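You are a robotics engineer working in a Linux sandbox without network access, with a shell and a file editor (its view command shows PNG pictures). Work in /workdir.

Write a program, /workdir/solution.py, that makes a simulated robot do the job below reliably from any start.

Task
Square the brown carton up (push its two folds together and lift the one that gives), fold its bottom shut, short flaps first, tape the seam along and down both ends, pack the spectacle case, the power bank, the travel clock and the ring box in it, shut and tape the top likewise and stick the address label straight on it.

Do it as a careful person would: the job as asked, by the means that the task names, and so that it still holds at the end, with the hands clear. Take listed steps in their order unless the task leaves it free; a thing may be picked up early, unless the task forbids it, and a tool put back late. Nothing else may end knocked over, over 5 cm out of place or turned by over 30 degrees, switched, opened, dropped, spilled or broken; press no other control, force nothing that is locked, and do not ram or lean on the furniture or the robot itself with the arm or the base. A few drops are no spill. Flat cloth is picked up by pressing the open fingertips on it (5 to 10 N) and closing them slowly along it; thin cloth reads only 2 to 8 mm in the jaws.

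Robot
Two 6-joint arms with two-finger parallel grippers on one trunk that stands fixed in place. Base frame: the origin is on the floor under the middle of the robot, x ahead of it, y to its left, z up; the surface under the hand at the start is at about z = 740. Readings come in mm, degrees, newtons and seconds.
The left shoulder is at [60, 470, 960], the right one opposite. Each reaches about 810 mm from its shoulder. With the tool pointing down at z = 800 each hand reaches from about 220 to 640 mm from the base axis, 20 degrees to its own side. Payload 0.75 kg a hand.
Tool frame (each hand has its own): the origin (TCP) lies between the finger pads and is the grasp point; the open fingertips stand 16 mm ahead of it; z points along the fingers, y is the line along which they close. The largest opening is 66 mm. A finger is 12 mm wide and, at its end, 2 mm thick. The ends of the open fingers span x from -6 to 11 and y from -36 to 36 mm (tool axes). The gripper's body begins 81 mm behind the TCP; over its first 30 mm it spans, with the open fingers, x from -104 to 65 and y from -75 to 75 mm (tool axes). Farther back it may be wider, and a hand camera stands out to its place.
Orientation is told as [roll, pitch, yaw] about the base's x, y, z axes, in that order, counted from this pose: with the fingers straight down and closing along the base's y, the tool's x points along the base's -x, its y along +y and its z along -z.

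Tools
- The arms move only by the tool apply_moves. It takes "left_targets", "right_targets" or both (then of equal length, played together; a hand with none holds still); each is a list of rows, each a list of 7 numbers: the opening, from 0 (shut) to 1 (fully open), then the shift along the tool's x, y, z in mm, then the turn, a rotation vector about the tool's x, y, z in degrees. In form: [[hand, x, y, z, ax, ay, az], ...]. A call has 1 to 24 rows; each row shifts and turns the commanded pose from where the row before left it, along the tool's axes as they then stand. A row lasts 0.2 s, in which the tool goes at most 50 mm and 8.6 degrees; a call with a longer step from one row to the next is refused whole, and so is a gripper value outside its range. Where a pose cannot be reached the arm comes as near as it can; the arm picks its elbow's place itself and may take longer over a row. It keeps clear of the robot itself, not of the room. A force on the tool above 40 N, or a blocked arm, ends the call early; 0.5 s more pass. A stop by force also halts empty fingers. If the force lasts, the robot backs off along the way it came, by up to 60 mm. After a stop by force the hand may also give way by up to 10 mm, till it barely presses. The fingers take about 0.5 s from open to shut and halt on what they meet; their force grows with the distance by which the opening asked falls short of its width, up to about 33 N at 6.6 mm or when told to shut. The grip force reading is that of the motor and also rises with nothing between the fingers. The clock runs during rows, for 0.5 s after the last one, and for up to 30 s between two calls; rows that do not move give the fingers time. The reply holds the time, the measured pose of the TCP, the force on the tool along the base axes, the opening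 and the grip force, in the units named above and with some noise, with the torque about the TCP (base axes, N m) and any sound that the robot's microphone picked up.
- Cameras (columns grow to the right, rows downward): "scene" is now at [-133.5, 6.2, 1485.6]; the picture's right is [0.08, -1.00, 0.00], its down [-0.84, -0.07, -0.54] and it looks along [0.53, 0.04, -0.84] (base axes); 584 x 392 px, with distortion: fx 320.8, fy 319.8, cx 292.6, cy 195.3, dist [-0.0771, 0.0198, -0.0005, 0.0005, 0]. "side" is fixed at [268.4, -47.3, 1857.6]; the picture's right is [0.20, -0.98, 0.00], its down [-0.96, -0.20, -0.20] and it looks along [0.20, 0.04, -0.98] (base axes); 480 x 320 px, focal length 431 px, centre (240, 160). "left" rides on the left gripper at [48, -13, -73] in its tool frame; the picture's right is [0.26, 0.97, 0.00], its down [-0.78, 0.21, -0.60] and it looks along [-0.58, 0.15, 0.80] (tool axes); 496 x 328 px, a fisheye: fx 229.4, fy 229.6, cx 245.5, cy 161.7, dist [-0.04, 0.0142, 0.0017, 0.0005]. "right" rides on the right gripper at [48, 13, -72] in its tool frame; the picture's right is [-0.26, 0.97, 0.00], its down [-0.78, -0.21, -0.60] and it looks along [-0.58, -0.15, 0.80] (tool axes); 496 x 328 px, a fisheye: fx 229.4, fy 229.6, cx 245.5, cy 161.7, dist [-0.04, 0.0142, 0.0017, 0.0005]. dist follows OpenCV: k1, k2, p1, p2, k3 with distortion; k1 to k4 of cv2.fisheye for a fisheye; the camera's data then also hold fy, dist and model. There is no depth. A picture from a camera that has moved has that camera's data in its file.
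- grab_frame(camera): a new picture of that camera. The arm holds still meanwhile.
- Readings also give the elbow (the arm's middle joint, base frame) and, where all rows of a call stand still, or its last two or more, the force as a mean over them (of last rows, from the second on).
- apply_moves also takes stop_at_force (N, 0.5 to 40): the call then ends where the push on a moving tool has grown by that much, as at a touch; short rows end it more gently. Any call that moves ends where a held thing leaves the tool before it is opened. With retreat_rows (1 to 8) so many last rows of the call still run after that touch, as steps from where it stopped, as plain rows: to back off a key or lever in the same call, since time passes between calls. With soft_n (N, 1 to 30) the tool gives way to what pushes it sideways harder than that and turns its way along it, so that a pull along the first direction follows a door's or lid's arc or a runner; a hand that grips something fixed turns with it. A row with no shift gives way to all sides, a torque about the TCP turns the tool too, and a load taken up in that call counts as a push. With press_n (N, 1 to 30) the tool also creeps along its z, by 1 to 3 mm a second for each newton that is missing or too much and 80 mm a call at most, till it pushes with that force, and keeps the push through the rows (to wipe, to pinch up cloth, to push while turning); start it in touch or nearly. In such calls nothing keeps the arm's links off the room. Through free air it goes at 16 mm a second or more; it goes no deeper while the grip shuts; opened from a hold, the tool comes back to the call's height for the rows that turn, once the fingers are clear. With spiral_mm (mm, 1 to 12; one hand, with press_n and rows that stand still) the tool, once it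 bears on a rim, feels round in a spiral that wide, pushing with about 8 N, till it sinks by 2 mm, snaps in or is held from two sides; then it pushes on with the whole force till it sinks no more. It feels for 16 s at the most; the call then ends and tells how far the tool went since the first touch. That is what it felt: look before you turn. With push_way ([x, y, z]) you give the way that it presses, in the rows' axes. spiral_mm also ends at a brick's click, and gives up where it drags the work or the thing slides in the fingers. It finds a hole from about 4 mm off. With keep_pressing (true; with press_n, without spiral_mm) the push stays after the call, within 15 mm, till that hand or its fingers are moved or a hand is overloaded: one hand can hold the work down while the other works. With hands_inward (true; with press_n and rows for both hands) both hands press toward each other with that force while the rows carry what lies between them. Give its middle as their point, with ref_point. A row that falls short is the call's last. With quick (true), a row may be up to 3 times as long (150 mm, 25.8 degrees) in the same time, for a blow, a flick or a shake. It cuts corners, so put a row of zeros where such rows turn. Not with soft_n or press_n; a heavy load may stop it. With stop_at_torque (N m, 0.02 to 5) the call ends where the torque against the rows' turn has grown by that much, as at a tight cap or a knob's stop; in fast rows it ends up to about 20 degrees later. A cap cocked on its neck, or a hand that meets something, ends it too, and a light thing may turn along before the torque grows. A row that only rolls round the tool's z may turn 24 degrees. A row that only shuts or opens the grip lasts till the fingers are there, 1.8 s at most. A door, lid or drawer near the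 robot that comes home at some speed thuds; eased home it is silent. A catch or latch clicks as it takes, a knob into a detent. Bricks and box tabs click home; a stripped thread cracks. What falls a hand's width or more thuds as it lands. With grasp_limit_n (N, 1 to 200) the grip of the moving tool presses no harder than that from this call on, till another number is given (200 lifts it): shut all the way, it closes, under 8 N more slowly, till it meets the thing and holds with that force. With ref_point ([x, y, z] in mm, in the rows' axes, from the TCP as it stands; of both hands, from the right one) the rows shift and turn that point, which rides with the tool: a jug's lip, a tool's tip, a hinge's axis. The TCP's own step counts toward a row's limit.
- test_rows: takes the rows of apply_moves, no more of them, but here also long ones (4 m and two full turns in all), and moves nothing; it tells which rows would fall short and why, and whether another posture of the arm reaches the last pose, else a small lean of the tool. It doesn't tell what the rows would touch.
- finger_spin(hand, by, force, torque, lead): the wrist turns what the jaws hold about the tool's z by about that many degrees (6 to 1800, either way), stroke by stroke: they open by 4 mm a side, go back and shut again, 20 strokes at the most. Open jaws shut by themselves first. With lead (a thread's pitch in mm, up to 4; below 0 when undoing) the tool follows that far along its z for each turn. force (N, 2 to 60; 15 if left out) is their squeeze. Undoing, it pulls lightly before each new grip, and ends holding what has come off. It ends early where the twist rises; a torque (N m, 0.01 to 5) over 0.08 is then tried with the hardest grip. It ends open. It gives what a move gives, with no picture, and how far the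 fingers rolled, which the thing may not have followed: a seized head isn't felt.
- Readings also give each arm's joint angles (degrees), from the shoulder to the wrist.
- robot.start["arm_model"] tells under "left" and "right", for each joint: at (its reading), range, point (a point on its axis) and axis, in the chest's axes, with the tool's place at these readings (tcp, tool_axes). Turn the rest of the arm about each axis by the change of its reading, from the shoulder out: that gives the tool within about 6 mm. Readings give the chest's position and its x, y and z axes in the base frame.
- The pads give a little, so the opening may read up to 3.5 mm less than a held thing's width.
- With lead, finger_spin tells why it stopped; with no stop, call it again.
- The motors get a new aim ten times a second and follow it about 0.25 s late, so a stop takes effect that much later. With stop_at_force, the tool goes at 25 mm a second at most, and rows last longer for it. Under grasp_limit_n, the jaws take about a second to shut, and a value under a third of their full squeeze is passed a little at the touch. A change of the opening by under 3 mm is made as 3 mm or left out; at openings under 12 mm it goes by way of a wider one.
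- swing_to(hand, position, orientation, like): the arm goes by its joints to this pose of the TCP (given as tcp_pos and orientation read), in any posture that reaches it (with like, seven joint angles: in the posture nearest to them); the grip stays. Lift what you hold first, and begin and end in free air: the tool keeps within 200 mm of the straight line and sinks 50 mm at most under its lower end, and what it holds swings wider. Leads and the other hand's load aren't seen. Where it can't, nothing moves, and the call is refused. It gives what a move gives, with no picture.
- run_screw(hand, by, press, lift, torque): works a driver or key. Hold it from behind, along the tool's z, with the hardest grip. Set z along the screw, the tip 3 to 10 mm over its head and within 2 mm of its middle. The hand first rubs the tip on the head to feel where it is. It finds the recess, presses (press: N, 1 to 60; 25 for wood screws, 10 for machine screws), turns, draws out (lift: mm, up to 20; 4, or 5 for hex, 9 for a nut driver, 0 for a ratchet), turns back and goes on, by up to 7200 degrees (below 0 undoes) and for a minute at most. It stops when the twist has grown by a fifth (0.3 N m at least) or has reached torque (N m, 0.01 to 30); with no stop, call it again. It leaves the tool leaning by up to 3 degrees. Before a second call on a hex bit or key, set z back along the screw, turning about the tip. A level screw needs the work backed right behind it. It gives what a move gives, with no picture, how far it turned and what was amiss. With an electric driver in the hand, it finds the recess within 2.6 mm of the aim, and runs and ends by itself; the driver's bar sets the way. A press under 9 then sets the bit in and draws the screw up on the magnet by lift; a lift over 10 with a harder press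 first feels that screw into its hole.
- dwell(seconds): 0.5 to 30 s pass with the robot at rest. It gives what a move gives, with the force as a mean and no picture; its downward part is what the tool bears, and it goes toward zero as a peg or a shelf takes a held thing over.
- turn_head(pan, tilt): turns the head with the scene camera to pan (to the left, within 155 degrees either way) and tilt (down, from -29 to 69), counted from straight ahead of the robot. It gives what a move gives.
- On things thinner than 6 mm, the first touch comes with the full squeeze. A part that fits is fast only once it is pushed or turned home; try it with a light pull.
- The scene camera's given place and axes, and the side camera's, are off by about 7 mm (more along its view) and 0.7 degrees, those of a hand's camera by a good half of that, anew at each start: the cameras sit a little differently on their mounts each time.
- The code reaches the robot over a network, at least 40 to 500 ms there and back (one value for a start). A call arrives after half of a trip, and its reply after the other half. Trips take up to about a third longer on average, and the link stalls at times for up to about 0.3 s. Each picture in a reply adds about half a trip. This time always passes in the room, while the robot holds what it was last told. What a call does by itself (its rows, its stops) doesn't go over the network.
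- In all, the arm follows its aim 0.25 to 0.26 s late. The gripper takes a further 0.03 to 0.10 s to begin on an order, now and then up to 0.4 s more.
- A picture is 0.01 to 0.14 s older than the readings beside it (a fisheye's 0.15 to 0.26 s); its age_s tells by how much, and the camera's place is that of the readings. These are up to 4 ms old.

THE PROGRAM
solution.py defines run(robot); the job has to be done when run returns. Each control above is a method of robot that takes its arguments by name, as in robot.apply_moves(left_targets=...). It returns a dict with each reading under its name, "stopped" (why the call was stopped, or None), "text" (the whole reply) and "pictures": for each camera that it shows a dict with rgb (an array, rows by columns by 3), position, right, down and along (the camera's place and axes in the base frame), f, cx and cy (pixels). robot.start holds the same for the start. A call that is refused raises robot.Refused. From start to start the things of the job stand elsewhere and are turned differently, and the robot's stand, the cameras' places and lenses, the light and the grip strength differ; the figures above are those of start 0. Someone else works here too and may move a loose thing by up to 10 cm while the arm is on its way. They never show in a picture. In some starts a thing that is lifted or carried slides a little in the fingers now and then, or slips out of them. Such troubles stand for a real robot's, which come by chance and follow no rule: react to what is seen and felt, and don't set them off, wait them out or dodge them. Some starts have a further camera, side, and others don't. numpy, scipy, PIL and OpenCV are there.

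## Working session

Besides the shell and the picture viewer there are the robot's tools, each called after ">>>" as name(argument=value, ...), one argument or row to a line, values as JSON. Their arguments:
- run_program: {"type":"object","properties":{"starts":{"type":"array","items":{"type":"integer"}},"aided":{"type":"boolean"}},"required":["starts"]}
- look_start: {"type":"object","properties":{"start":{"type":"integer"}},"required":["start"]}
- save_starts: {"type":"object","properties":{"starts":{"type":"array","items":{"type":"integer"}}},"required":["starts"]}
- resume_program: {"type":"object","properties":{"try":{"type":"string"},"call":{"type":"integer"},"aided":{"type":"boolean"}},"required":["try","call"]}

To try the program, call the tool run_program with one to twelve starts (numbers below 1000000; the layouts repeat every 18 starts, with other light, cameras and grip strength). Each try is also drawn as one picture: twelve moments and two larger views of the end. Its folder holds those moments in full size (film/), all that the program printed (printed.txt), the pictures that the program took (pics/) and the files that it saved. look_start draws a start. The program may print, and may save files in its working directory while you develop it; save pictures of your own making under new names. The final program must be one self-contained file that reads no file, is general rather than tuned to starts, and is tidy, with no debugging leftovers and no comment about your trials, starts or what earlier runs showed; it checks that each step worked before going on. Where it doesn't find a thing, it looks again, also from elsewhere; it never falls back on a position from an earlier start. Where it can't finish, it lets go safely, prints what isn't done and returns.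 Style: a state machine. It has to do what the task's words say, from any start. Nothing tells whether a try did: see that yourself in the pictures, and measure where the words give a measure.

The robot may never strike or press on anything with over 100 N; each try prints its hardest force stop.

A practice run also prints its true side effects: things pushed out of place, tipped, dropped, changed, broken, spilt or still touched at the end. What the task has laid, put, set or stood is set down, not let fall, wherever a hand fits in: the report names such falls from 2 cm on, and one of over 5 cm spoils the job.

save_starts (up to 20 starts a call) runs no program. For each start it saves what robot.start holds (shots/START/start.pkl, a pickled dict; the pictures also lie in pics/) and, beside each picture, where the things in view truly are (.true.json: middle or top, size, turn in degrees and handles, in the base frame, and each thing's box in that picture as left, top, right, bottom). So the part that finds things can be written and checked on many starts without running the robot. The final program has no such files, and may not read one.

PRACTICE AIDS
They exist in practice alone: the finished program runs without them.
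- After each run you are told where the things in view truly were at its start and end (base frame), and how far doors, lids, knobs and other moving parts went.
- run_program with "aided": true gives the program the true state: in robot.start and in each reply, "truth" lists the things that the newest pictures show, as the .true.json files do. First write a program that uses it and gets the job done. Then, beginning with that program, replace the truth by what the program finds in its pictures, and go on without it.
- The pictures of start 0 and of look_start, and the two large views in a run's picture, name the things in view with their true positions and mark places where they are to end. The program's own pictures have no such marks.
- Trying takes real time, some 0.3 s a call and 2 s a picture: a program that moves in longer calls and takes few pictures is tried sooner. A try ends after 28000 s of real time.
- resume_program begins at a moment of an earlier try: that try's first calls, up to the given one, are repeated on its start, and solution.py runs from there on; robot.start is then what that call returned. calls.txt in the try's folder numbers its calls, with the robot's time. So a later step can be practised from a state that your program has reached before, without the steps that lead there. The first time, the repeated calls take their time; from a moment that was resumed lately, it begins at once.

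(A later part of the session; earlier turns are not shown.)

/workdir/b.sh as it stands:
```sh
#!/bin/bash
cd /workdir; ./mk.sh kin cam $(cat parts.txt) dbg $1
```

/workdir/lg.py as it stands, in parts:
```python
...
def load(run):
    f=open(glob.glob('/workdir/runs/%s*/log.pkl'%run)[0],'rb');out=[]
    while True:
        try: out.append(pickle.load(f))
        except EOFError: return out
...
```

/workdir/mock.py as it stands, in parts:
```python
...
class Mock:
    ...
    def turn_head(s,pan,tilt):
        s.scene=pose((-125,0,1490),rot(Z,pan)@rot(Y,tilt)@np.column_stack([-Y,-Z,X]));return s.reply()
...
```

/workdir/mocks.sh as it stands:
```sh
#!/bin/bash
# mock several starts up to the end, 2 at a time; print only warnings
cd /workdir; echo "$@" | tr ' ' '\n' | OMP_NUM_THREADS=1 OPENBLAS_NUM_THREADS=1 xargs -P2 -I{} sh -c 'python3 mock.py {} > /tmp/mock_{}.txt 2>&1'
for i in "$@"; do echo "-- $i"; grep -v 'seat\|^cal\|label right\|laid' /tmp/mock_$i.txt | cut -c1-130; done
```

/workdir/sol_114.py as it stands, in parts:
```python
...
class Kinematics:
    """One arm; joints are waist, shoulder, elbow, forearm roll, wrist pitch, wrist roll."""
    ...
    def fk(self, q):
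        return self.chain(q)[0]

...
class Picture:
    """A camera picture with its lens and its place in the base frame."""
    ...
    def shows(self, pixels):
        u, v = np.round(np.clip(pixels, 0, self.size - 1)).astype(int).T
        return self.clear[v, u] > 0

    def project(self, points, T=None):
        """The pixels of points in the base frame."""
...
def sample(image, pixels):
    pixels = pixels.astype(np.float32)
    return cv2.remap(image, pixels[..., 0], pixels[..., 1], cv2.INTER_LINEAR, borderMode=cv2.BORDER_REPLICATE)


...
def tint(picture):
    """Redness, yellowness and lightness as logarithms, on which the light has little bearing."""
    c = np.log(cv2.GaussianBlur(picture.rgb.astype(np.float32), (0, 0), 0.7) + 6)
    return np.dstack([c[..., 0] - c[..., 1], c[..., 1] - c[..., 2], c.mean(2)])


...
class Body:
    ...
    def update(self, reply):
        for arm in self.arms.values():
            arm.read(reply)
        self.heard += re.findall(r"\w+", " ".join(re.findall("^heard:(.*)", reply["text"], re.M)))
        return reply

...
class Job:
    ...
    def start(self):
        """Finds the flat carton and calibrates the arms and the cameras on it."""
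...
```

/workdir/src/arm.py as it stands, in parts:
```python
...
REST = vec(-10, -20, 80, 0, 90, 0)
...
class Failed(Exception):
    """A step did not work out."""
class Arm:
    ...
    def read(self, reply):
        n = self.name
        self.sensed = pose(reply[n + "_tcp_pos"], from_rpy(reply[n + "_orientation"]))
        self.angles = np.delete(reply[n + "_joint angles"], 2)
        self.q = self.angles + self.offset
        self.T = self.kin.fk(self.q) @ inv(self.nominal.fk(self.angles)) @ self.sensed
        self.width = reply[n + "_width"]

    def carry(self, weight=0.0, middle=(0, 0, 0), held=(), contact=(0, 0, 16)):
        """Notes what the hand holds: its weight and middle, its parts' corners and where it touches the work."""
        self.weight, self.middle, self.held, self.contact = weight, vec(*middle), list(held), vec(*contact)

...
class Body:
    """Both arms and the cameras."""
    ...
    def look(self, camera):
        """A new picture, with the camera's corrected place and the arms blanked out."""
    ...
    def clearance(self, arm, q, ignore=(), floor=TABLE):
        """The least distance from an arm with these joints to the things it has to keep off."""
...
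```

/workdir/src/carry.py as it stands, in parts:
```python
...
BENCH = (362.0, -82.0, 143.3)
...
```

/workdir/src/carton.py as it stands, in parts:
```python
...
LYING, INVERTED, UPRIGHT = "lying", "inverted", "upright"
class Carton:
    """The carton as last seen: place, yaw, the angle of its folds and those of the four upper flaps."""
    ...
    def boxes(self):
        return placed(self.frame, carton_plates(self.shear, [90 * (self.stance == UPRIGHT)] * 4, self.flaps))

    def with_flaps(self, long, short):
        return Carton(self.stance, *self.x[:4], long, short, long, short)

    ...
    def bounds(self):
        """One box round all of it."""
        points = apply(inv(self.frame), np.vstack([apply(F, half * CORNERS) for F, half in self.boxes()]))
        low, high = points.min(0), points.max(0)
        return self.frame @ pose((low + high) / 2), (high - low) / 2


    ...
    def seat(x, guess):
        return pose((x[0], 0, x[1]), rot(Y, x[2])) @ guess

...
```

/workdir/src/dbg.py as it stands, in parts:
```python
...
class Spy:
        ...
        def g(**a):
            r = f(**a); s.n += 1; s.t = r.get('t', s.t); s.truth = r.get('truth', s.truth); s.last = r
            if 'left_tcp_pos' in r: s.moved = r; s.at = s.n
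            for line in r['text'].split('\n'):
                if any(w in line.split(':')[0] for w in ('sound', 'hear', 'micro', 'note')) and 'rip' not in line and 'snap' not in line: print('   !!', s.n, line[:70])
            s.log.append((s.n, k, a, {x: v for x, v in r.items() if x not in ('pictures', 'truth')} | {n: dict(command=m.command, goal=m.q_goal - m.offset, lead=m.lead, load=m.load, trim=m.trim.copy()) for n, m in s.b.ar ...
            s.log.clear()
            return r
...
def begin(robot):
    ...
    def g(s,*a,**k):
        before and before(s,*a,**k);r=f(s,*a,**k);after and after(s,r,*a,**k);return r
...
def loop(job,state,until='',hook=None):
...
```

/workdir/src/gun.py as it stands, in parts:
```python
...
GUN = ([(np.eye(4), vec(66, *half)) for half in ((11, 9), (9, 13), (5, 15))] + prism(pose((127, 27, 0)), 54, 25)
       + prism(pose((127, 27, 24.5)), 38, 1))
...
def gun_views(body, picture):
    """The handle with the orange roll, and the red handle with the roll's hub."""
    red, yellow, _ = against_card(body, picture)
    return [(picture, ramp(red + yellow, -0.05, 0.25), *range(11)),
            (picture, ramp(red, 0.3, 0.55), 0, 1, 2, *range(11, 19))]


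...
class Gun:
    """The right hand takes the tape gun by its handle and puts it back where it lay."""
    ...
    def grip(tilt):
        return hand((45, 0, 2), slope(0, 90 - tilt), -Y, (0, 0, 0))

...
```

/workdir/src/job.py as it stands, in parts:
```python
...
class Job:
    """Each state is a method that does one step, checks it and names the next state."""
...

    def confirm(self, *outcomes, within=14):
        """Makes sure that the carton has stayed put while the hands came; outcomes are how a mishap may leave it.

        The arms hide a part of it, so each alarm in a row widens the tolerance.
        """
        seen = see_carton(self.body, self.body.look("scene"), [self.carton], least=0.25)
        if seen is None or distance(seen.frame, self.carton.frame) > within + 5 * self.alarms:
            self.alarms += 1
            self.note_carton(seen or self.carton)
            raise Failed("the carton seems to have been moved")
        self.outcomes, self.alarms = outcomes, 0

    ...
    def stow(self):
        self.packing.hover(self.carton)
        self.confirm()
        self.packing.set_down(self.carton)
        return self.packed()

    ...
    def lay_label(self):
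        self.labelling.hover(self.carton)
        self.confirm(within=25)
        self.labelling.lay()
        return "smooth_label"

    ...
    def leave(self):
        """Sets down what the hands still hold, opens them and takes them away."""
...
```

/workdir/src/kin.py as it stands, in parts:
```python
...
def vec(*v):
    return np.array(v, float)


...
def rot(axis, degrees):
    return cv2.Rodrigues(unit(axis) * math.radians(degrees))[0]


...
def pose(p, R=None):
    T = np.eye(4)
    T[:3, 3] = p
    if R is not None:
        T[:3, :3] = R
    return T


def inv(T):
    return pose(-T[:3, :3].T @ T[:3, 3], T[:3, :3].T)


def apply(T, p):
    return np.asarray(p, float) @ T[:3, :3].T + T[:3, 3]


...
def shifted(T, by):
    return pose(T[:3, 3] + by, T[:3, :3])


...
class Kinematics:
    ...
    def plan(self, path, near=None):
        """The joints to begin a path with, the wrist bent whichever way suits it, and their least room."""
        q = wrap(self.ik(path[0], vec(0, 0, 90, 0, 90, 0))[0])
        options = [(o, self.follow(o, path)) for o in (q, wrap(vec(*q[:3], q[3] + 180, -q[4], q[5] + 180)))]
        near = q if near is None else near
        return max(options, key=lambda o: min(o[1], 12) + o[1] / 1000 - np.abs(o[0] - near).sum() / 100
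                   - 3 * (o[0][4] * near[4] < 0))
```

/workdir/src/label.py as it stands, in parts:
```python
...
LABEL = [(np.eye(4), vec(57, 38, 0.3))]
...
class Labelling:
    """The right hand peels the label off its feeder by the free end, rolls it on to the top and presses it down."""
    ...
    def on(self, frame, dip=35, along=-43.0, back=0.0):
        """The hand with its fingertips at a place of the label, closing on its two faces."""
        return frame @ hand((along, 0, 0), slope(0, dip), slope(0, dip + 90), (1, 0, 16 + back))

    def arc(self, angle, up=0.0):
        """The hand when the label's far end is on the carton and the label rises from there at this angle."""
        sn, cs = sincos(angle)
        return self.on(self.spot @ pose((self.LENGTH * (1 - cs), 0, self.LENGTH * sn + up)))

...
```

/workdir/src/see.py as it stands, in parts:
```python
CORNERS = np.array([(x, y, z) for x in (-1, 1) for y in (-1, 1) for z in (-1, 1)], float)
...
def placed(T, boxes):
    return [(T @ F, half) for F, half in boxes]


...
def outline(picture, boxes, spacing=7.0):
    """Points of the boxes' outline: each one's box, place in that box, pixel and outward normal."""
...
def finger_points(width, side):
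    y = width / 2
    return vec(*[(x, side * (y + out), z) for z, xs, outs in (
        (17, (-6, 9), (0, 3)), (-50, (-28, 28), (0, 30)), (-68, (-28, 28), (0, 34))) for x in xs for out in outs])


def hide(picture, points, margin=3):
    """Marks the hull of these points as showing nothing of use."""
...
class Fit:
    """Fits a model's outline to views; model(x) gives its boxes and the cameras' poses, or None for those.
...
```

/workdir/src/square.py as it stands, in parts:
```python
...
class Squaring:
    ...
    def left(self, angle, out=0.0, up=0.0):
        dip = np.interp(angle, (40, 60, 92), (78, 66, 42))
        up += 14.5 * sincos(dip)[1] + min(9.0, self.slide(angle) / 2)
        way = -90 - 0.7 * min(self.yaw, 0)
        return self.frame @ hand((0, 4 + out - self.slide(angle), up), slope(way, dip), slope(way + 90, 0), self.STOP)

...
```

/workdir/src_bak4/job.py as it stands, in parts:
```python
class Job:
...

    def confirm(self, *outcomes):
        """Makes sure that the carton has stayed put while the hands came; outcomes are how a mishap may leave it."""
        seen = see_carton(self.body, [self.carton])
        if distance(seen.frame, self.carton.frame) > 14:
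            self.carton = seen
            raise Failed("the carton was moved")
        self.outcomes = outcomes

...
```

```bash
cd /workdir && cat > q9.py <<'E'
import os,sys,numpy as np
sys.argv=['x'];exec(open('/workdir/mock.py').read().split("if __name__")[0])
m=Mock(9);m.turn_head(0,50);b=Body(m);a=b.right
for place in [BENCH,np.add(BENCH,(25,25,8)),np.add(BENCH,(-25,-25,-8))]:
  c=Carton(UPRIGHT,*place).with_flaps(90,90);L=Labelling(b);L.spot=c.rim@L.SPOT;b.obstacles['carton']=c.bounds()
  a.carry(held=[apply(inv(L.on(np.eye(4),0)),LABEL[0][1]*CORNERS)])
  for off in [(0,0,0),(30,-170,20),(60,-200,20),(40,-230,30),(80,-240,30)]:
    path=[shifted(L.arc(46,50),off),L.arc(46,50),L.arc(10)]
    q,room=a.kin.plan(path,vec(17,-8,92,130,-97,-149));a.q=q;b.left.q=REST.copy();a.width=0
    m.world=c.boxes();P=b.look('scene')
    n=len(outline(P,c.boxes(),4.)[0]);P.clear[:]=1
    print(off,q.round(),round(room),round(b.clearance(a,q)),n,len(outline(P,c.boxes(),4.)[0]))
E
python q9.py 2>&1 | tail -20
```

```text
Traceback (most recent call last):
  File "/workdir/q9.py", line 10, in <module>
    m.world=c.boxes();P=b.look('scene')
                        ~~~~~~^^^^^^^^^
  File "solution.py", line 565, in look
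    picture = Picture(self.robot.grab_frame(camera=camera)["pictures"][camera])
                      ~~~~~~~~~~~~~~~~~~~~~^^^^^^^^^^^^^^^
  File "<string>", line 65, in grab_frame
  File "<string>", line 23, in others
AttributeError: 'Mock' object has no attribute 'job'
```

```bash
cd /workdir && sed -i 's/^m=Mock(9);/m=Mock(9);m.others=dict;/' q9.py && python q9.py 2>&1 | tail -20
```

```text
(0, 0, 0) [  75.   30.   80.  130.  -95. -151.] 10 64 19 85
(30, -170, 20) [  63.    3.  117.  125.  -80. -151.] 10 114 70 85
(60, -200, 20) [  55.    1.  119.  122.  -75. -154.] 10 114 85 85
(40, -230, 30) [  55.   -6.  125.  122.  -75. -155.] 10 109 85 85
(80, -240, 30) [  48.   -3.  122.  120.  -70. -159.] 10 124 85 85
(0, 0, 0) [  73.   30.   79.  127.  -88. -158.] 17 64 27 89
(30, -170, 20) [  60.    4.  115.  121.  -73. -156.] 17 112 79 89
(60, -200, 20) [  53.    2.  117.  119.  -67. -159.] 16 114 89 89
(40, -230, 30) [  53.   -5.  123.  119.  -68. -160.] 15 118 89 89
(80, -240, 30) [  46.   -2.  120.  117.  -62. -164.] 11 124 89 89
(0, 0, 0) [ 76.  29.  81. -46. 102.  35.] 24 64 19 84
(30, -170, 20) [ 64.   1. 118. -51.  87.  35.] 24 114 66 84
(60, -200, 20) [ 57.  -1. 121. -54.  82.  31.] 24 114 78 84
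(40, -230, 30) [ 57.  -8. 127. -54.  83.  30.] 24 101 84 84
(80, -240, 30) [ 50.  -5. 124. -57.  77.  26.] 24 119 84 84
```

```bash
cd /workdir && python - <<'E'
s=open('src/label.py').read().replace('(30, -170, 20)','(60, -200, 20)');open('src/label.py','w').write(s)
s=open('src/job.py').read()
s=s.replace('def confirm(self, *outcomes, within=14):','def confirm(self, *outcomes):').replace('> within + 5 * self.alarms','> 14 + 5 * self.alarms').replace('self.confirm(within=25)','self.confirm()')
open('src/job.py','w').write(s)
E
grep -n "within" src/job.py; cat > src/e52.py <<'E'
def run(robot):
    j,state=begin(robot);b=j.body
    real=Job.confirm;once=[]
    def confirm(s,*o):
        if s.labelling and not once:
            once.append(1);real(s,*o);raise Failed('test alarm')
        real(s,*o)
    Job.confirm=confirm
    rs=Body.swing
    def swing(s,name,q):
        try: rs(s,name,q)
        except s.robot.Refused: print('refused',s.arms[name].q.round(),q.round());raise
    Body.swing=swing
    loop(j,state);j.leave();print(j.undone or 'done')
E
./b.sh e52; ./mocks.sh 9
```

```text
-- 9
FAILED lay_label: test alarm 571
done
mock done t=1276 calls=604
```

>>> run_program(
  starts=[135,129],
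)

```text
start 135: the program ran to its end; ended at 1513 s after 676 calls; force stops 0; side effects: none; picture: runs/117_start135/film.png
truly, at the start (base frame, mm): spectacle case middle [321.0, 231.0, 757.0], turned 5.0 degrees; brown carton inside top [405.0, 49.0, 828.0], turned -111.0 degrees; power bank middle [402.0, 361.0, 751.0], turned -115.0 degrees; travel clock middle [252.0, 315.0, 753.0], turned 88.0 degrees; ring box middle [290.0, 455.0, 757.0], turned -1.0 degrees; address label middle [566.0, -449.0, 815.0], turned -92.0 degrees; brown carton back bottom flap middle [300.0, -93.0, 752.0], turned to 0.0 degrees (shut 90.0, open 0.0); brown carton back wall middle [387.0, -126.0, 752.0], turned to 178.0 degrees (shut 90.0, open 0.0); brown carton back top flap middle [475.0, -159.0, 752.0], turned to 0.0 degrees (shut 90.0, open 0.0); brown carton front bottom flap middle [359.0, 66.0, 742.0], turned to 0.0 degrees (shut 90.0, open 0.0); brown carton left bottom flap middle [375.0, 98.0, 749.0], turned to 0.0 degrees (shut 90.0, open 0.0); brown carton left wall middle [459.0, 66.0, 749.0], turned to 2.0 degrees (shut 90.0, open 0.0); brown carton front top flap middle [535.0, 0.0, 742.0], turned to 0.0 degrees (shut 90.0, open 0.0); brown carton left top flap middle [544.0, 34.0, 749.0], turned to 0.0 degrees (shut 90.0, open 0.0); red tape gun middle [370.0, -443.0, 769.0], turned 53.0 degrees; carton leaflet middle [742.0, 13.0, 873.0], turned -81.0 degrees
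truly, at the end (base frame, mm): brown carton middle [308.0, -159.0, 792.0], turned 142.0 degrees; spectacle case middle [355.0, -85.0, 762.0], turned -128.0 degrees; brown carton inside top [361.0, -91.0, 748.0], turned 142.0 degrees; power bank middle [417.0, -129.0, 758.0], turned 143.0 degrees; travel clock middle [307.0, -46.0, 760.0], turned 52.0 degrees; ring box middle [359.0, -86.0, 796.0], turned -127.0 degrees; address label middle [332.0, -126.0, 845.0], turned -128.0 degrees
truly, parts that move: brown carton back bottom flap turns from 90 (shut) to 0 (open) degrees: 0 at the start, 0 to 90.3 on the way, 90 at the end; brown carton back wall turns from 90 (shut) to 0 (open) degrees: 178 at the start, 45 to 178 on the way, 89.8 at the end; brown carton back top flap turns from 90 (shut) to 0 (open) degrees: 0 at the start, -0.7 to 90.4 on the way, 90.1 at the end; brown carton front bottom flap turns from 90 (shut) to 0 (open) degrees: 0 at the start, 0 to 90.3 on the way, 90 at the end; brown carton left bottom flap turns from 90 (shut) to 0 (open) degrees: 0 at the start, -0.3 to 147 on the way, 89.7 at the end; brown carton left wall turns from 90 (shut) to 0 (open) degrees: 2 at the start, 2 to 135 on the way, 90.2 at the end; brown carton front top flap turns from 90 (shut) to 0 (open) degrees: 0 at the start, 0 to 90.4 on the way, 90.2 at the end; brown carton left top flap turns from 90 (shut) to 0 (open) degrees: 0 at the start, -1.6 to 143.7 on the way, 89.9 at the end
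FAILED lay_label: test alarm 640
refused [  17.   -8.   92.  122.  -74. -153.] [17. -8. 92.  0. 90.  0.]
done

start 129: the program ran to its end; ended at 1475 s after 649 calls; force stops 0; side effects: none; picture: runs/117_start129/film.png
truly, at the start (base frame, mm): spectacle case middle [449.0, 235.0, 757.0], turned 16.0 degrees; brown carton inside top [455.0, 16.0, 828.0], turned -94.0 degrees; power bank middle [585.0, 333.0, 751.0], turned -65.0 degrees; travel clock middle [317.0, 258.0, 753.0], turned 83.0 degrees; ring box middle [486.0, 355.0, 757.0], turned -104.0 degrees; address label middle [644.0, -387.0, 815.0], turned -86.0 degrees; brown carton back bottom flap middle [395.0, -150.0, 752.0], turned to 0.0 degrees (shut 90.0, open 0.0); brown carton front bottom flap middle [406.0, 19.0, 742.0], turned to 0.0 degrees (shut 90.0, open 0.0); brown carton left bottom flap middle [412.0, 54.0, 749.0], turned to 0.0 degrees (shut 90.0, open 0.0); brown carton back wall middle [489.0, -156.0, 752.0], turned to 178.0 degrees (shut 90.0, open 0.0); brown carton left wall middle [502.0, 48.0, 749.0], turned to 2.0 degrees (shut 90.0, open 0.0); brown carton back top flap middle [582.0, -163.0, 752.0], turned to 0.0 degrees (shut 90.0, open 0.0); brown carton front top flap middle [593.0, 7.0, 742.0], turned to 0.0 degrees (shut 90.0, open 0.0); brown carton left top flap middle [592.0, 42.0, 749.0], turned to 0.0 degrees (shut 90.0, open 0.0); red tape gun middle [399.0, -410.0, 769.0], turned 44.0 degrees; carton leaflet middle [774.0, -41.0, 873.0], turned -102.0 degrees
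truly, at the end (base frame, mm): brown carton middle [305.0, -157.0, 792.0], turned 141.0 degrees; spectacle case middle [355.0, -81.0, 762.0], turned -128.0 degrees; brown carton inside top [360.0, -89.0, 748.0], turned 141.0 degrees; power bank middle [413.0, -129.0, 758.0], turned -39.0 degrees; travel clock middle [303.0, -42.0, 760.0], turned 140.0 degrees; ring box middle [355.0, -85.0, 796.0], turned 142.0 degrees; address label middle [330.0, -124.0, 845.0], turned -130.0 degrees
truly, parts that move: brown carton back bottom flap turns from 90 (shut) to 0 (open) degrees: 0 at the start, 0 to 90.3 on the way, 90 at the end; brown carton front bottom flap turns from 90 (shut) to 0 (open) degrees: 0 at the start, 0 to 90.3 on the way, 90 at the end; brown carton left bottom flap turns from 90 (shut) to 0 (open) degrees: 0 at the start, -1.1 to 147.8 on the way, 89.7 at the end; brown carton back wall turns from 90 (shut) to 0 (open) degrees: 178 at the start, 45 to 178 on the way, 90.3 at the end; brown carton left wall turns from 90 (shut) to 0 (open) degrees: 2 at the start, 2 to 135 on the way, 89.7 at the end; brown carton back top flap turns from 90 (shut) to 0 (open) degrees: 0 at the start, -0.5 to 90.3 on the way, 90.1 at the end; brown carton front top flap turns from 90 (shut) to 0 (open) degrees: 0 at the start, 0 to 90.3 on the way, 90.2 at the end; brown carton left top flap turns from 90 (shut) to 0 (open) degrees: 0 at the start, -0.9 to 143.7 on the way, 89.9 at the end
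FAILED lay_label: test alarm 617
done
```

```bash
cd /workdir && grep -n -A2 "== lay_label" runs/117_start1*/notes.txt | cut -c1-140; awk '/== tape/{n++} n==1' runs/117_start129/notes.txt | sed -n 1,42p; for f in runs/117_*/notes.txt runs/107_*/notes.txt runs/099_*/notes.txt; do grep -E "^#[0-9]+ \[1[23][0-9] +-[78] +[56][0-9]\]" $f | awk '{print $4}' | tr -d ']' | uniq | tr '\n' ' '; done
```

```text
runs/117_start129/notes.txt:193:== lay_label 613
runs/117_start129/notes.txt-194-    fit scene [356.8 -88.9 141.6  89.9] 0.77/76
runs/117_start129/notes.txt-195-    fit scene [357.  -88.8 141.7  90.1] 0.78/78
--
runs/117_start135/notes.txt:189:== lay_label 636
runs/117_start135/notes.txt-190-    fit scene [356.2 -91.5 143.2  91.2] 0.80/70
runs/117_start135/notes.txt-191-    fit scene [356.1 -91.8 142.8  91. ] 0.86/75
== tape 198
    fit right [ 0.4  0.8 -6.4] 0.80/86
    fit right [ 2.4 -2.   4.3] 0.80/86
    fit scene [358.8 -85.2 143.3  90. ] 0.90/71
#213 [-148  -52  -40] [-150  -53] 0.0
#214 [-137  -52  -40] [-138  -55] 0.0
#215 [-136  -52  -40] [-137  -55] 0.0
#216 [-137  -50  -40] [-133  -50] 0.0
#217 [-133  -51  -40] [-132  -53] 0.0
#218 [-132  -36  -40] [-128  -43] 0.4
#219 [-128  -15  -40] [-126  -22] 0.8 rip
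#220 [-126    7  -40] [-125    2] 0.8 rip
#221 [-137    5  -40] [-139    4] 0.4
#223 [-113   20    5] [-114   17] 0.0
#224 [-113   13    5] [-115   15] 0.0 rip
#225 [-20  13   8] [-22  14] 0.0 rip rip
#231 [120  13  12] [114  14] 0.0 rip rip rip rip
#232 [121  13  25] [121  14] 0.0
#234 [134  -7  62] [135  -6] 0.0
#235 [136  -8  62] [134  -4] 0.0
#236 [134 -11  62] [126 -11] 0.4 rip
#237 [126  -6  62] [121  -9] 0.8
#238 [121 -13  62] [119 -16] 0.8
#239 [119 -27  62] [117 -28] 0.8 rip
#240 [117 -42  62] [117 -42] 0.8
#241 [117 -42  50] [113 -46] 0.8
#242 [113 -41  43] [113 -46] 0.8 snap
#243 [165 -52  30] [165 -52] 0.8
#244 [175  40  10] [174  37] 0.4
== lay_gun 247
    fit right [ 6.5  6.4 -0.3] 0.59/74
    fit right [8.8 4.6 4.1] 0.57/71
== check_tape 259
    fit scene [369.5 -87.6 148.6  90.8] 0.85/84
    fit scene [369.7 -87.4 148.6  91.2] 0.71/98
  see inverted 369 -88 149 91 88 90 88 90
== flip 270
    fit scene [369.6 -87.1 148.9  91. ] 0.81/74
    fit scene [358.1 -91.8 142.6  90.3] 0.86/92
    fit scene [358.1 -91.8 142.6  90.3] 0.86/92
  see inverted 358 -92 143 90 87 90 88 90
== flip 285
62 62 62 62 62 62 62 62 62 62 62 62 62 62 62 62 
```

```bash
cd /workdir && python -c "
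import cv2,numpy as np
d='runs/114_start129/pics/'
def r(n): return cv2.resize(cv2.imread(d+n+'.png'),(430,284))
cv2.imwrite('v.png',np.vstack([np.hstack([r('234_right'),r('240_right'),r('243_scene')]),np.hstack([r('325_right'),r('331_right'),r('333_scene')])]))"; sed -n '200,208p;286,293p' runs/114_start129/calls.txt | tr '\n' ';'
```

```text
200 468.4 s grab_frame;201 474.1 s apply_moves;202 479.6 s apply_moves;203 480.6 s apply_moves;204 483.0 s apply_moves;205 484.1 s dwell;206 484.2 s grab_frame;207 489.9 s apply_moves;208 490.0 s grab_frame;286 670.5 s grab_frame;287 676.4 s apply_moves;288 681.5 s apply_moves;289 683.5 s apply_moves;290 684.6 s dwell;291 684.7 s grab_frame;292 690.3 s apply_moves;293 690.4 s grab_frame;
```

View /workdir/v.png

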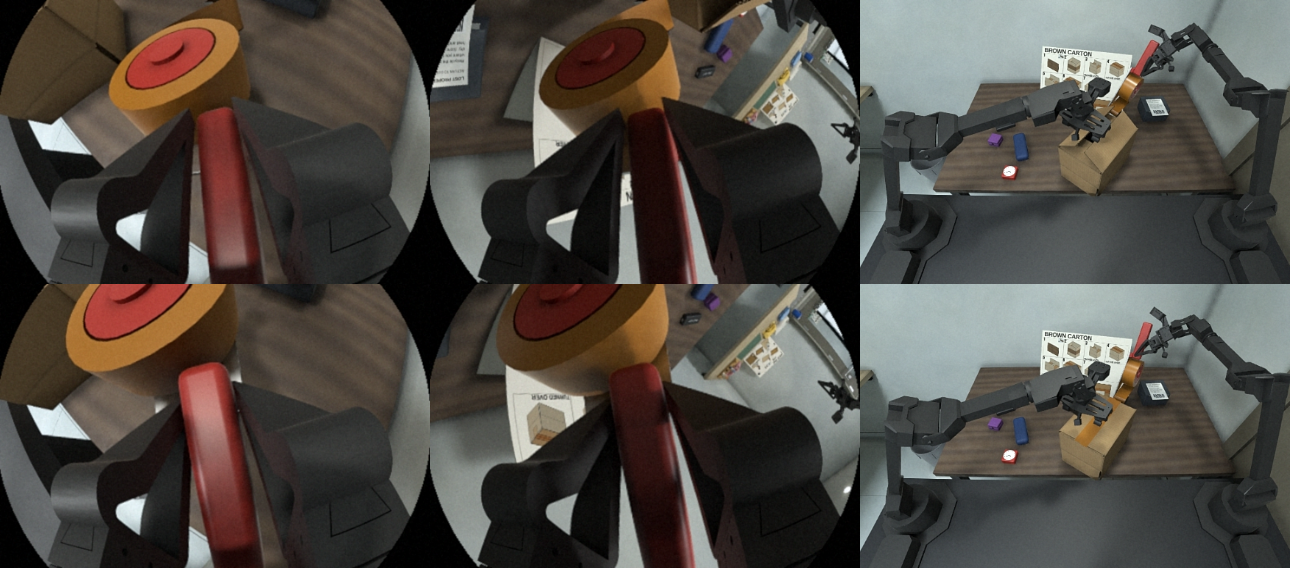

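```bash
cd /workdir && python - <<'E'
import pickle,glob,numpy as np,math
out=[]
for f in sorted(glob.glob('runs/09[6-9]_*/k_lay_gun_*.pkl')+glob.glob('runs/1*/k_lay_gun_*.pkl')):
    c=pickle.load(open(f,'rb'));g=c['body']['arms']['right']['grasp']
    out.append((f[5:17],round(math.degrees(math.acos(-g[2,2]))-45)))
import collections
d=collections.defaultdict(list)
for k,v in out:d[k].append(v)
print(' '.join(f"{k}{v}" for k,v in d.items()))
E
cat > q10.py <<'E'
# droop from final-run pictures: fit in the camera frame
import sys,glob,json,os,numpy as np,cv2,pickle
G={};exec(compile(open('/workdir/sol_114.py').read(),'s','exec'),G);globals().update({k:v for k,v in G.items() if not k.startswith('__')})
st=pickle.load(open('/workdir/shots/0/start.pkl','rb'));K=Kinematics('right')
M=inv(K.fk(np.delete(st['right_joint angles'],2)))@Picture(st['pictures']['right']).T
print(open('/workdir/runs/114_start129/pics/240_right.json').read()[:700])
E
python q10.py; grep -n "def against_card" -A12 src/*.py | head -30;  grep -n "card\[" src/cal.py
```

```text
097_start54/[11, 13] 097_start55/[13, 13] 097_start57/[2, 2] 097_start58/[-5] 097_start59/[1, 1] 097_start63/[12, 12] 097_start65/[13, 12] 097_start70/[6] 099_start72/[0, 1] 099_start73/[8, 3] 099_start74/[1, 1] 099_start75/[2, 2] 099_start76/[14, 13] 099_start77/[1, 1] 099_start81/[1, 1] 099_start83/[11, 11] 099_start84/[1, 2] 099_start85/[1, 1] 099_start87/[1, 2] 099_start88/[1, 0] 107_start114[11] 107_start500[3, 12] 112_start114[8] 117_start129[8, 2] 117_start135[0, 1]
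{"position": [528.9, -317.6, 1086.3], "right": [-0.5065, 0.6982, 0.5061], "down": [0.6924, -0.0205, 0.7212], "along": [0.514, 0.7156, -0.473], "f": 229.4, "cx": 245.5, "cy": 161.7, "fy": 229.6, "dist": [-0.04, 0.0142, 0.0017, 0.0005], "model": "fisheye", "age_s": 0.22}
src/cal.py:37:def against_card(body, picture):
src/cal.py-38-    """A picture's redness, yellowness and lightness, counted from those of the card."""
src/cal.py-39-    return np.moveaxis(tint(picture) - body.card[picture.camera], 2, 0)
src/cal.py-40-
src/cal.py-41-
src/cal.py-42-def card_view(body, picture):
src/cal.py-43-    return picture, ramp(against_card(body, picture)[1], -0.18, -0.07)
src/cal.py-44-
src/cal.py-45-
src/cal.py-46-def card_level(picture, frame):
src/cal.py-47-    """The flat carton's tint at some points of this picture."""
src/cal.py-48-    pixels = picture.project(apply(frame, [(x, 6, z) for x in range(-150, 151, 30) for z in range(-90, 91, 30)]))
src/cal.py-49-    return sample(tint(picture), pixels[None])[0][picture.shows(pixels)]
39:    return np.moveaxis(tint(picture) - body.card[picture.camera], 2, 0)
60:    body.card["scene"] = np.median(card_level(picture, lying(*start, 2)), 0)
88:        body.card[name] = np.percentile(np.concatenate([card_level(p, lying(*start, 2)) for p in own]), 55, 0)
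```

```bash
cd /workdir && cat >> q10.py <<'E'
class B: pass
b=B()
def droop(f,card):
    d=json.load(open(f[:-4]+'.json'));d['rgb']=cv2.imread(f)[...,::-1].copy();P=Picture(d);P.camera='right';T=pose((0,0,1500));P.T=T@M
    for sd in(-1,1): hide(P,apply(T,finger_points(22,sd)),7)
    b.card={'right':card};views=gun_views(b,P);best=None
    for t in (45,57,66):
        g=inv(Gun.grip(t));seat=lambda x:pose((x[0],0,x[1]),rot(Y,x[2]))@g
        F=Fit(lambda x:(placed(T@seat(x),GUN),None),views,(0,0,0),(4,4,4),(24,12,6,3))
        s=seat(F.x);print('  ',t,round(F.share,2),round(math.degrees(math.acos(-s[2,2]))-45,1),inv(s)[:3,3].round())
c=pickle.load(open(glob.glob('runs/117_start129/k_lay_gun_*.pkl')[0],'rb'));card=c['body']['card']['right']
for n in ('234','240','292','325','331','381','664','669'): print(n);droop('runs/114_start129/pics/%s_right.png'%n,card)
E
python q10.py | tail -n +2
```

```text
234
   45 0.17 8.9 [48.  0.  8.]
   57 0.21 13.5 [47.  0.  3.]
   66 0.18 18.0 [46.  0.  5.]
240
   45 0.29 -5.3 [50.  0.  5.]
   57 0.26 17.3 [45.  0.  8.]
   66 0.28 27.0 [44.  0.  5.]
292
   45 0.17 15.9 [47.  0.  2.]
   57 0.18 20.5 [45.  0.  0.]
   66 0.62 24.6 [45.  0. 21.]
325
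   45 0.44 -0.4 [45.  0.  4.]
   57 0.43 -0.3 [46.  0.  4.]
   66 0.43 0.3 [46.  0.  3.]
331
   45 0.5 -5.6 [43.  0.  9.]
   57 0.53 1.2 [46.  0.  2.]
   66 0.54 1.3 [46.  0.  2.]
381
   45 0.5 3.2 [42.  0.  3.]
   57 0.52 3.3 [42.  0.  2.]
   66 0.5 3.3 [42.  0.  2.]
664
   45 0.44 -0.5 [45.  0.  4.]
   57 0.45 -0.7 [45.  0.  5.]
   66 0.44 -0.5 [45.  0.  4.]
669
   45 0.4 -2.9 [44.  0.  7.]
   57 0.69 1.1 [46.  0.  3.]
   66 0.72 1.2 [46.  0.  2.]
```

```bash
cd /workdir && cat > q11.py <<'E'
import sys,glob,json,os,numpy as np,cv2,pickle,time
from multiprocessing import Pool
G={};exec(compile(open('/workdir/sol_114.py').read(),'s','exec'),G);globals().update({k:v for k,v in G.items() if not k.startswith('__')})
st=pickle.load(open('/workdir/shots/0/start.pkl','rb'));K=Kinematics('right')
M=inv(K.fk(np.delete(st['right_joint angles'],2)))@Picture(st['pictures']['right']).T
class B: pass
def load(f):
    d=json.load(open(f[:-4]+'.json'));d['rgb']=cv2.imread(f)[...,::-1].copy();P=Picture(d);P.camera='right';return P
def card_of(run):
    v=[]
    for f in sorted(glob.glob(run+'/pics/*_right.png'))[1:5]:
        P=load(f);uv=P.project(vec(*[(x,y,750) for x in range(400,500,15) for y in range(-90,40,15)]));uv=uv[P.shows(uv)]
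        if len(uv): t=sample(tint(P),uv[None])[0];v.append(t[(t[:,2]>4)&(t[:,1]>.15)])
    return np.percentile(np.vstack(v),55,0)
SEATS=[(45,0),(57,0),(45,12),(57,12),(69,4),(69,18)]
def one(run):
    b=B();b.card={'right':card_of(run)};out=[]
    for f in sorted(glob.glob(run+'/pics/*_right.png'))[5:]:
        P=load(f);t=tint(P)-b.card['right']
        if (t[250:320,250:300,0]>.3).mean()<.35 or P.T[2,3]<940: continue
        if (t[150:200,185:205,2]>-.5).mean()>.6: pass
        T=pose((0,0,1500));P.T=T@M
        for sd in(-1,1): hide(P,apply(T,finger_points(22,sd)),7)
        views=gun_views(b,P);r=[]
        for tl,up in SEATS:
            g=inv(shifted(Gun.grip(tl),up*Z));seat=lambda x:pose((x[0],0,x[1]),rot(Y,x[2]))@g
            F=Fit(lambda x:(placed(T@seat(x),GUN),None),views,(0,0,0),(4,4,4),(24,12,6,3))
            s=seat(F.x);r.append((F.share,F.agreed,math.degrees(math.acos(-s[2,2]))-45,*inv(s)[:3:2,3]))
        out.append((f,np.array(r)))
    return out
if __name__=='__main__':
    runs=sorted(glob.glob('runs/102_*')+glob.glob('runs/106_*')+glob.glob('runs/114_*'))
    t=time.time()
    with Pool(2) as p: R=sum(p.map(one,runs),[])
    pickle.dump(R,open('/tmp/q11.pkl','wb'));print(len(R),time.time()-t)
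E
OMP_NUM_THREADS=1 OPENBLAS_NUM_THREADS=1 python q11.py; python - <<'E'
import pickle,numpy as np
np.set_printoptions(precision=2,suppress=True,linewidth=200)
R=pickle.load(open('/tmp/q11.pkl','rb'))
best=np.array([r[r[:,0].argmax()] for f,r in R]);old=np.array([r[r[:2,0].argmax()] for f,r in R])
print('share pct',np.percentile(best[:,0],[0,1,5,25,50]),np.percentile(old[:,0],[0,1,5,25,50]))
print('droop',np.histogram(best[:,2],range(-12,33,3))[0]);print('z',np.histogram(best[:,4],range(-6,27,3))[0])
for (f,r),b,o in zip(R,best,old):
    if abs(b[2]-o[2])>4 or abs(b[4]-o[4])>5 or b[0]<.36 or b[4]>11 or b[2]>18: print(f[5:-10].replace('/pics',''),r[:,0].argmax(),b,o)
E
```

```text
286 71.18557596206665
share pct [0.15 0.19 0.29 0.37 0.43] [0.04 0.05 0.07 0.21 0.38]
droop [ 0  1 10 33 90 32 29 39 39  2  1  1  5  3]
z [25 39 43 45 29 10  6  2  0  4]
102_start101/222 5 [ 0.53 66.    3.16 42.23 89.41] [ 0.13  7.   11.87 34.99  3.74]
102_start101/585 5 [ 0.39 50.    7.64 41.26 78.54] [ 0.08  6.   -5.16 33.2   9.53]
102_start102/222 5 [ 0.52 72.    6.7  34.79 79.  ] [ 0.16 10.    6.13 33.89  5.57]
102_start102/234 2 [ 0.35 52.   -2.65 37.15 13.09] [ 0.33 47.   -0.84 36.67  9.83]
102_start102/239 1 [ 0.34 37.    0.08 35.38  9.04] [ 0.34 37.    0.08 35.38  9.04]
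102_start102/293 0 [ 0.44 62.   -1.38 33.   13.01] [ 0.44 62.   -1.38 33.   13.01]
102_start102/552 5 [ 0.56 75.    6.82 37.35 79.31] [ 0.24 15.   -0.45 40.6   6.74]
102_start102/562 3 [ 0.33 48.   -3.13 36.51 12.1 ] [ 0.29 41.   -1.45 36.16  9.18]
102_start102/567 0 [ 0.31 36.   -0.23 35.23  8.1 ] [ 0.31 36.   -0.23 35.23  8.1 ]
102_start102/618 3 [ 0.38 53.   -3.33 34.33 16.92] [ 0.34 43.    2.6  32.29  6.61]
102_start103/223 5 [ 0.58 79.    6.77 36.41 83.15] [ 0.15 10.   -6.83 42.36 -1.24]
102_start103/239 4 [ 0.62 72.    0.94 43.48  6.92] [ 0.53 68.   -4.99 41.52 12.91]
102_start103/595 5 [ 0.53 72.    6.61 37.9  81.79] [ 0.13  9.    5.37 39.64 -0.8 ]
102_start103/610 4 [ 0.54 61.    1.24 44.01  5.14] [ 0.4  50.   -3.19 41.76 11.42]
102_start105/249 5 [ 0.32 24.   24.68 35.27 26.05] [ 0.08  5.    7.82 39.97  0.05]
102_start105/275 5 [ 0.36 34.   23.64 21.5  38.93] [ 0.09  6.    8.23 37.19  3.13]
102_start106/244 4 [ 0.26 18.   28.36 38.7  23.35] [ 0.2   9.   -4.22 49.45  0.55]
102_start106/257 0 [ 0.36 55.   -4.04 36.13 12.47] [ 0.36 55.   -4.04 36.13 12.47]
102_start106/585 5 [ 0.71 95.    0.86 40.55 89.45] [ 0.18 11.    8.46 38.79  3.79]
102_start106/651 3 [ 0.35 49.    0.05 31.99  9.83] [ 0.34 44.    2.35 33.52  6.18]
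102_start90/247 5 [ 0.41 57.    9.4  41.01 67.32] [ 0.12  8.   15.38 33.51  7.33]
102_start90/259 0 [ 0.33 33.    0.19 49.99 -2.81] [ 0.33 33.    0.19 49.99 -2.81]
102_start90/316 2 [ 0.31 34.    2.08 45.34 -2.24] [ 0.28 31.    2.71 45.97 -2.99]
102_start90/588 5 [ 0.38 50.   10.95 40.14 67.46] [ 0.15 12.   -4.67 32.14  1.48]
102_start90/599 0 [ 0.34 35.    0.35 49.26 -1.23] [ 0.34 35.    0.35 49.26 -1.23]
102_start90/654 1 [ 0.31 31.    6.19 47.42 -3.62] [ 0.31 31.    6.19 47.42 -3.62]
102_start91/222 2 [ 0.47 44.   -0.32 42.2  43.38] [ 0.06  4.    4.05 39.02  2.55]
102_start91/240 0 [ 0.26 26.    0.03 45.68  2.01] [ 0.26 26.    0.03 45.68  2.01]
102_start91/292 3 [ 0.24 25.    2.12 42.16  1.75] [ 0.24 24.    2.22 42.24  1.62]
102_start91/592 5 [ 0.33 46.   12.02 36.21 63.21] [ 0.07  5.    6.51 37.53  1.6 ]
102_start91/656 0 [ 0.23 23.    1.99 43.34  0.73] [ 0.23 23.    1.99 43.34  0.73]
102_start92/220 2 [ 0.55 45.    1.8  46.88 39.48] [ 0.16 12.   -7.64 42.02 -3.02]
102_start92/541 5 [ 0.3  36.   16.39 37.91 52.82] [ 0.08  5.   14.96 32.94  3.29]
102_start92/551 2 [ 0.35 38.    0.   45.14 -2.91] [ 0.34 37.    0.32 45.38 -3.45]
102_start93/223 2 [  0.24  25.   -17.04  54.47  56.75] [ 0.16  9.   13.96 32.61  8.76]
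102_start93/557 5 [ 0.41 54.    9.97 37.66 75.01] [ 0.11  8.   10.07 32.93  1.09]
102_start93/569 2 [ 0.29 36.    4.66 43.25 10.45] [ 0.27 33.    6.13 43.2   9.59]
102_start93/622 2 [ 0.34 42.    6.34 39.07  9.5 ] [ 0.33 41.    7.2  38.94  9.03]
102_start94/216 5 [ 0.35 46.    9.78 39.02 72.5 ] [ 0.06  4.    5.48 38.23  9.13]
102_start94/232 3 [ 0.33 38.   -0.53 46.17  6.42] [ 0.31 36.   -0.57 46.18  6.41]
102_start94/286 1 [ 0.34 41.    2.   41.21  5.21] [ 0.34 41.    2.   41.21  5.21]
102_start94/561 5 [ 0.35 38.   12.6  39.49 63.42] [ 0.07  5.    9.6  39.74  3.91]
102_start94/626 1 [ 0.25 32.    1.31 37.43  4.9 ] [ 0.25 32.    1.31 37.43  4.9 ]
102_start95/217 5 [ 0.42 53.    6.68 42.57 78.81] [ 0.04  2.   12.54 36.41  4.1 ]
102_start95/541 5 [ 0.51 66.    6.4  40.47 79.06] [ 0.16  9.   13.83 32.93  5.35]
102_start99/242 5 [ 0.53 76.    7.02 33.43 77.25] [ 0.06  4.   10.88 37.38  4.24]
102_start99/259 2 [ 0.3  35.   -3.19 39.99  6.04] [ 0.29 35.   -2.94 40.2   5.62]
102_start99/575 5 [ 0.38 55.   11.48 32.75 66.5 ] [ 0.18 10.   11.8  33.9   4.3 ]
102_start99/591 2 [ 0.33 40.   -2.   40.27  5.21] [ 0.33 40.   -1.99 40.32  5.12]
106_start114/228 2 [ 0.42 41.   -4.63 47.47 38.43] [ 0.15  8.    7.17 41.84  3.99]
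106_start114/311 2 [ 0.44 41.   -4.84 46.3  36.65] [ 0.17 11.    5.16 32.2  -1.89]
106_start114/379 1 [ 0.36 32.   10.09 44.51 -3.4 ] [ 0.36 32.   10.09 44.51 -3.4 ]
106_start114/447 2 [ 0.46 44.   -3.51 43.56 42.28] [ 0.1   7.    7.91 29.31  5.11]
106_start115/222 5 [ 0.4  55.    7.69 43.44 69.05] [ 0.12  8.   14.47 35.66  5.13]
106_start115/574 5 [ 0.47 63.    5.22 44.69 74.35] [ 0.07  5.    4.57 39.65  5.23]
106_start116/222 5 [ 0.5  65.    5.96 41.08 78.39] [ 0.15  9.   12.93 35.91  5.01]
106_start116/232 1 [ 0.35 44.   -0.74 44.66  3.51] [ 0.35 44.   -0.74 44.66  3.51]
106_start116/237 2 [ 0.3  37.   -4.08 41.6   8.95] [ 0.29 36.   -4.12 41.62  8.92]
106_start116/569 5 [ 0.38 42.   11.16 40.86 65.3 ] [ 0.06  4.    3.19 39.54  6.03]
106_start116/587 0 [ 0.36 43.   -3.22 42.68  6.67] [ 0.36 43.   -3.22 42.68  6.67]
106_start118/217 5 [ 0.44 61.    8.78 38.83 72.74] [ 0.13  8.   13.86 34.88  4.79]
106_start118/539 5 [ 0.45 61.    7.71 38.88 74.66] [ 0.14 10.    6.2  36.06  3.73]
106_start122/221 5 [ 0.16 15.   27.25 26.44 35.6 ] [ 0.07  5.    4.88 39.93  7.07]
106_start122/239 4 [ 0.42 40.    5.27 50.11 -1.71] [ 0.38 37.    1.1  48.21  1.61]
106_start122/291 2 [ 0.35 45.    0.18 42.32  5.5 ] [ 0.33 43.    0.22 42.39  5.43]
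106_start122/549 0 [ 0.19 16.   -2.45 32.17  4.88] [ 0.19 16.   -2.45 32.17  4.88]
106_start122/572 5 [ 0.15 14.   27.14 26.62 36.  ] [ 0.08  7.   -5.74 32.98  4.52]
106_start125/219 5 [ 0.37 42.   10.99 37.09 66.37] [ 0.05  3.   15.68 28.51  4.69]
106_start125/236 4 [ 0.59 67.    0.22 43.95  5.96] [ 0.48 62.   -4.56 41.56 12.7 ]
106_start125/555 5 [ 0.4  54.    7.2  39.14 76.47] [ 0.09  6.    7.56 36.63  7.27]
106_start125/571 4 [ 0.65 77.    0.58 43.19  5.2 ] [ 0.54 67.   -5.1  41.06 11.46]
106_start20417/220 5 [ 0.51 66.    1.45 40.   79.33] [ 0.31 21.   19.27 24.39 14.52]
106_start20417/569 5 [ 0.41 56.    1.7  44.79 77.41] [ 0.17 11.   18.03 29.81 13.01]
106_start310021/221 5 [ 0.32 35.   13.56 40.38 60.71] [ 0.06  4.    7.42 41.36  5.35]
106_start310021/231 3 [ 0.34 37.   10.32 44.71  4.96] [ 0.32 35.   10.44 44.74  4.83]
106_start310021/236 4 [ 0.35 37.   14.4  50.2  -1.08] [ 0.34 35.   14.41 50.21 -1.11]
106_start310021/548 5 [ 0.34 37.   13.98 41.87 59.27] [ 0.11  6.   -4.57 45.73  8.47]
106_start310021/557 2 [ 0.36 38.    4.8  45.16  7.86] [ 0.35 37.    6.04 45.03  7.09]
106_start5003/247 5 [ 0.42 55.    9.46 38.21 75.8 ] [ 0.17 11.    7.41 34.94  5.19]
106_start5003/260 0 [ 0.57 77.   -0.33 46.75 11.04] [ 0.57 77.   -0.33 46.75 11.04]
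106_start654322/220 5 [ 0.69 87.    3.05 41.55 88.91] [ 0.12  8.    9.27 42.28  1.08]
106_start654322/553 5 [ 0.63 80.    4.62 40.79 86.1 ] [ 0.17 12.    1.76 39.5   5.33]
106_start654322/568 4 [ 0.5  56.    0.86 43.54  7.9 ] [ 0.39 48.   -3.05 41.87 13.28]
106_start77140/234 5 [ 0.36 49.    8.26 40.32 69.3 ] [ 0.07  5.   14.28 29.57  4.14]
106_start77140/250 3 [ 0.44 50.   -0.48 38.26 14.69] [ 0.41 48.   -4.98 42.31  6.65]
106_start77140/557 5 [ 0.37 47.    8.77 40.37 69.45] [ 0.05  4.   -2.92 35.43  2.48]
106_start999998/219 5 [  0.81 107.     1.85  37.6   91.07] [ 0.11  7.    6.57 41.24  4.44]
106_start999998/235 3 [ 0.46 55.    0.44 36.29 17.11] [ 0.4  52.   -4.7  40.18 11.07]
106_start999998/561 5 [ 0.5  66.    6.47 38.19 80.19] [ 0.14  9.   10.63 34.    6.8 ]
114_start126/222 5 [ 0.37 53.    9.69 38.09 68.32] [ 0.07  4.   10.66 36.56  4.72]
114_start126/289 1 [ 0.34 39.    3.61 44.52 -2.71] [ 0.34 39.    3.61 44.52 -2.71]
114_start126/562 5 [ 0.47 66.    7.56 40.05 74.19] [ 0.15 10.   14.35 35.    5.35]
114_start126/628 3 [ 0.31 36.    7.9  41.12  2.87] [ 0.3  34.    7.9  41.21  2.75]
114_start127/216 5 [ 0.38 40.   12.28 41.   63.91] [ 0.07  4.   16.99 32.01  3.53]
114_start127/233 2 [ 0.24 27.   -1.22 44.27  4.33] [ 0.24 27.   -1.11 44.5   4.02]
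114_start127/283 1 [ 0.28 30.    1.82 42.17  2.2 ] [ 0.28 30.    1.82 42.17  2.2 ]
114_start127/573 5 [ 0.34 46.    9.6  38.45 71.16] [ 0.06  5.   -2.5  33.    2.36]
114_start127/641 1 [ 0.3  30.    4.81 44.54 -0.15] [ 0.3  30.    4.81 44.54 -0.15]
114_start128/225 5 [ 0.3  28.   25.2  23.58 41.51] [ 0.27 22.   -2.54 43.33 -6.58]
114_start128/242 5 [ 0.58 42.    6.31 61.54 14.1 ] [ 0.43 46.   14.09 40.4   5.51]
114_start128/575 0 [ 0.19 13.    1.12 39.78  7.78] [ 0.19 13.    1.12 39.78  7.78]
114_start129/222 5 [ 0.54 70.    6.81 39.51 81.12] [ 0.13  9.    1.14 36.58  7.36]
114_start129/234 4 [ 0.59 66.   25.04 44.17 23.61] [ 0.21 18.   13.52 47.14  2.75]
114_start129/240 4 [ 0.55 60.   24.96 44.64 23.55] [ 0.3  22.   -5.31 49.98  4.75]
114_start129/292 3 [ 0.62 74.   24.6  44.64 21.06] [ 0.21 21.   15.55 46.96  2.76]
114_start129/315 5 [ 0.5  65.    5.42 39.58 82.64] [ 0.13  9.    4.05 32.12  6.2 ]
114_start129/654 5 [ 0.7  90.    2.37 44.53 91.74] [ 0.16 11.    7.88 38.5   1.4 ]
114_start132/225 2 [ 0.43 49.   -7.18 46.22 55.44] [ 0.06  4.    5.74 37.23  4.75]
114_start132/243 1 [ 0.34 34.   14.09 47.94 -5.07] [ 0.34 34.   14.09 47.94 -5.07]
114_start132/600 5 [ 0.38 46.    9.88 40.78 64.5 ] [ 0.06  4.    6.   40.41  3.21]
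114_start132/609 1 [ 0.34 37.   11.32 44.77 -1.51] [ 0.34 37.   11.32 44.77 -1.51]
114_start133/245 5 [ 0.42 57.    2.99 46.19 77.24] [ 0.07  5.   17.13 30.62 10.3 ]
114_start133/255 1 [ 0.36 41.   12.03 46.39 -6.79] [ 0.36 41.   12.03 46.39 -6.79]
114_start133/260 1 [ 0.35 37.   13.84 49.83 -9.52] [ 0.35 37.   13.84 49.83 -9.52]
114_start133/600 5 [ 0.43 60.    6.23 41.33 72.2 ] [ 0.07  5.    5.41 38.17  4.94]
114_start133/609 1 [ 0.33 36.    9.91 44.44 -4.15] [ 0.33 36.    9.91 44.44 -4.15]
114_start133/666 1 [ 0.45 50.   18.2  45.67  0.03] [ 0.45 50.   18.2  45.67  0.03]
114_start135/235 5 [ 0.35 38.   11.35 38.57 69.79] [ 0.06  3.   -1.58 45.17  9.38]
114_start135/565 2 [ 0.46 46.   -1.46 44.5  47.04] [ 0.09  4.    5.77 42.42  6.13]
114_start137/223 2 [ 0.42 49.   -5.23 45.67 52.38] [ 0.08  4.    1.08 44.09  3.83]
114_start137/582 5 [ 0.5  67.    4.54 42.49 76.99] [ 0.15  9.   12.53 35.36  2.01]
114_start137/593 1 [ 0.31 39.    0.8  45.43 -3.07] [ 0.31 39.    0.8  45.43 -3.07]
114_start138/230 5 [ 0.52 67.   10.09 38.12 77.99] [ 0.16 12.    0.02 42.12  3.19]
114_start138/574 5 [ 0.45 58.   11.98 37.17 71.43] [ 0.16 13.   -3.31 36.4  -1.63]
114_start139/226 2 [ 0.46 53.   -0.59 38.88 51.75] [ 0.06  4.    5.64 37.1   6.48]
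114_start139/292 0 [ 0.36 35.    4.46 37.72 -1.05] [ 0.36 35.    4.46 37.72 -1.05]
114_start139/573 5 [ 0.27 32.   15.02 33.8  54.74] [ 0.13  8.    1.17 39.06  7.96]
114_start139/637 1 [ 0.29 29.   12.28 35.43 -1.84] [ 0.29 29.   12.28 35.43 -1.84]
114_start140/233 5 [ 0.43 57.    9.4  37.09 73.46] [ 0.15 10.    6.51 34.94  9.8 ]
114_start140/603 5 [ 0.42 56.    9.78 39.85 71.79] [ 0.12  9.    9.02 36.02  1.26]
114_start140/613 0 [ 0.36 42.    0.24 47.8   3.22] [ 0.36 42.    0.24 47.8   3.22]
114_start143/215 5 [ 0.34 46.    5.94 41.24 74.94] [ 0.05  3.    8.68 37.92  3.05]
114_start143/552 5 [ 0.36 48.    7.52 39.79 75.13] [ 0.07  5.   -6.15 42.49  5.86]
```

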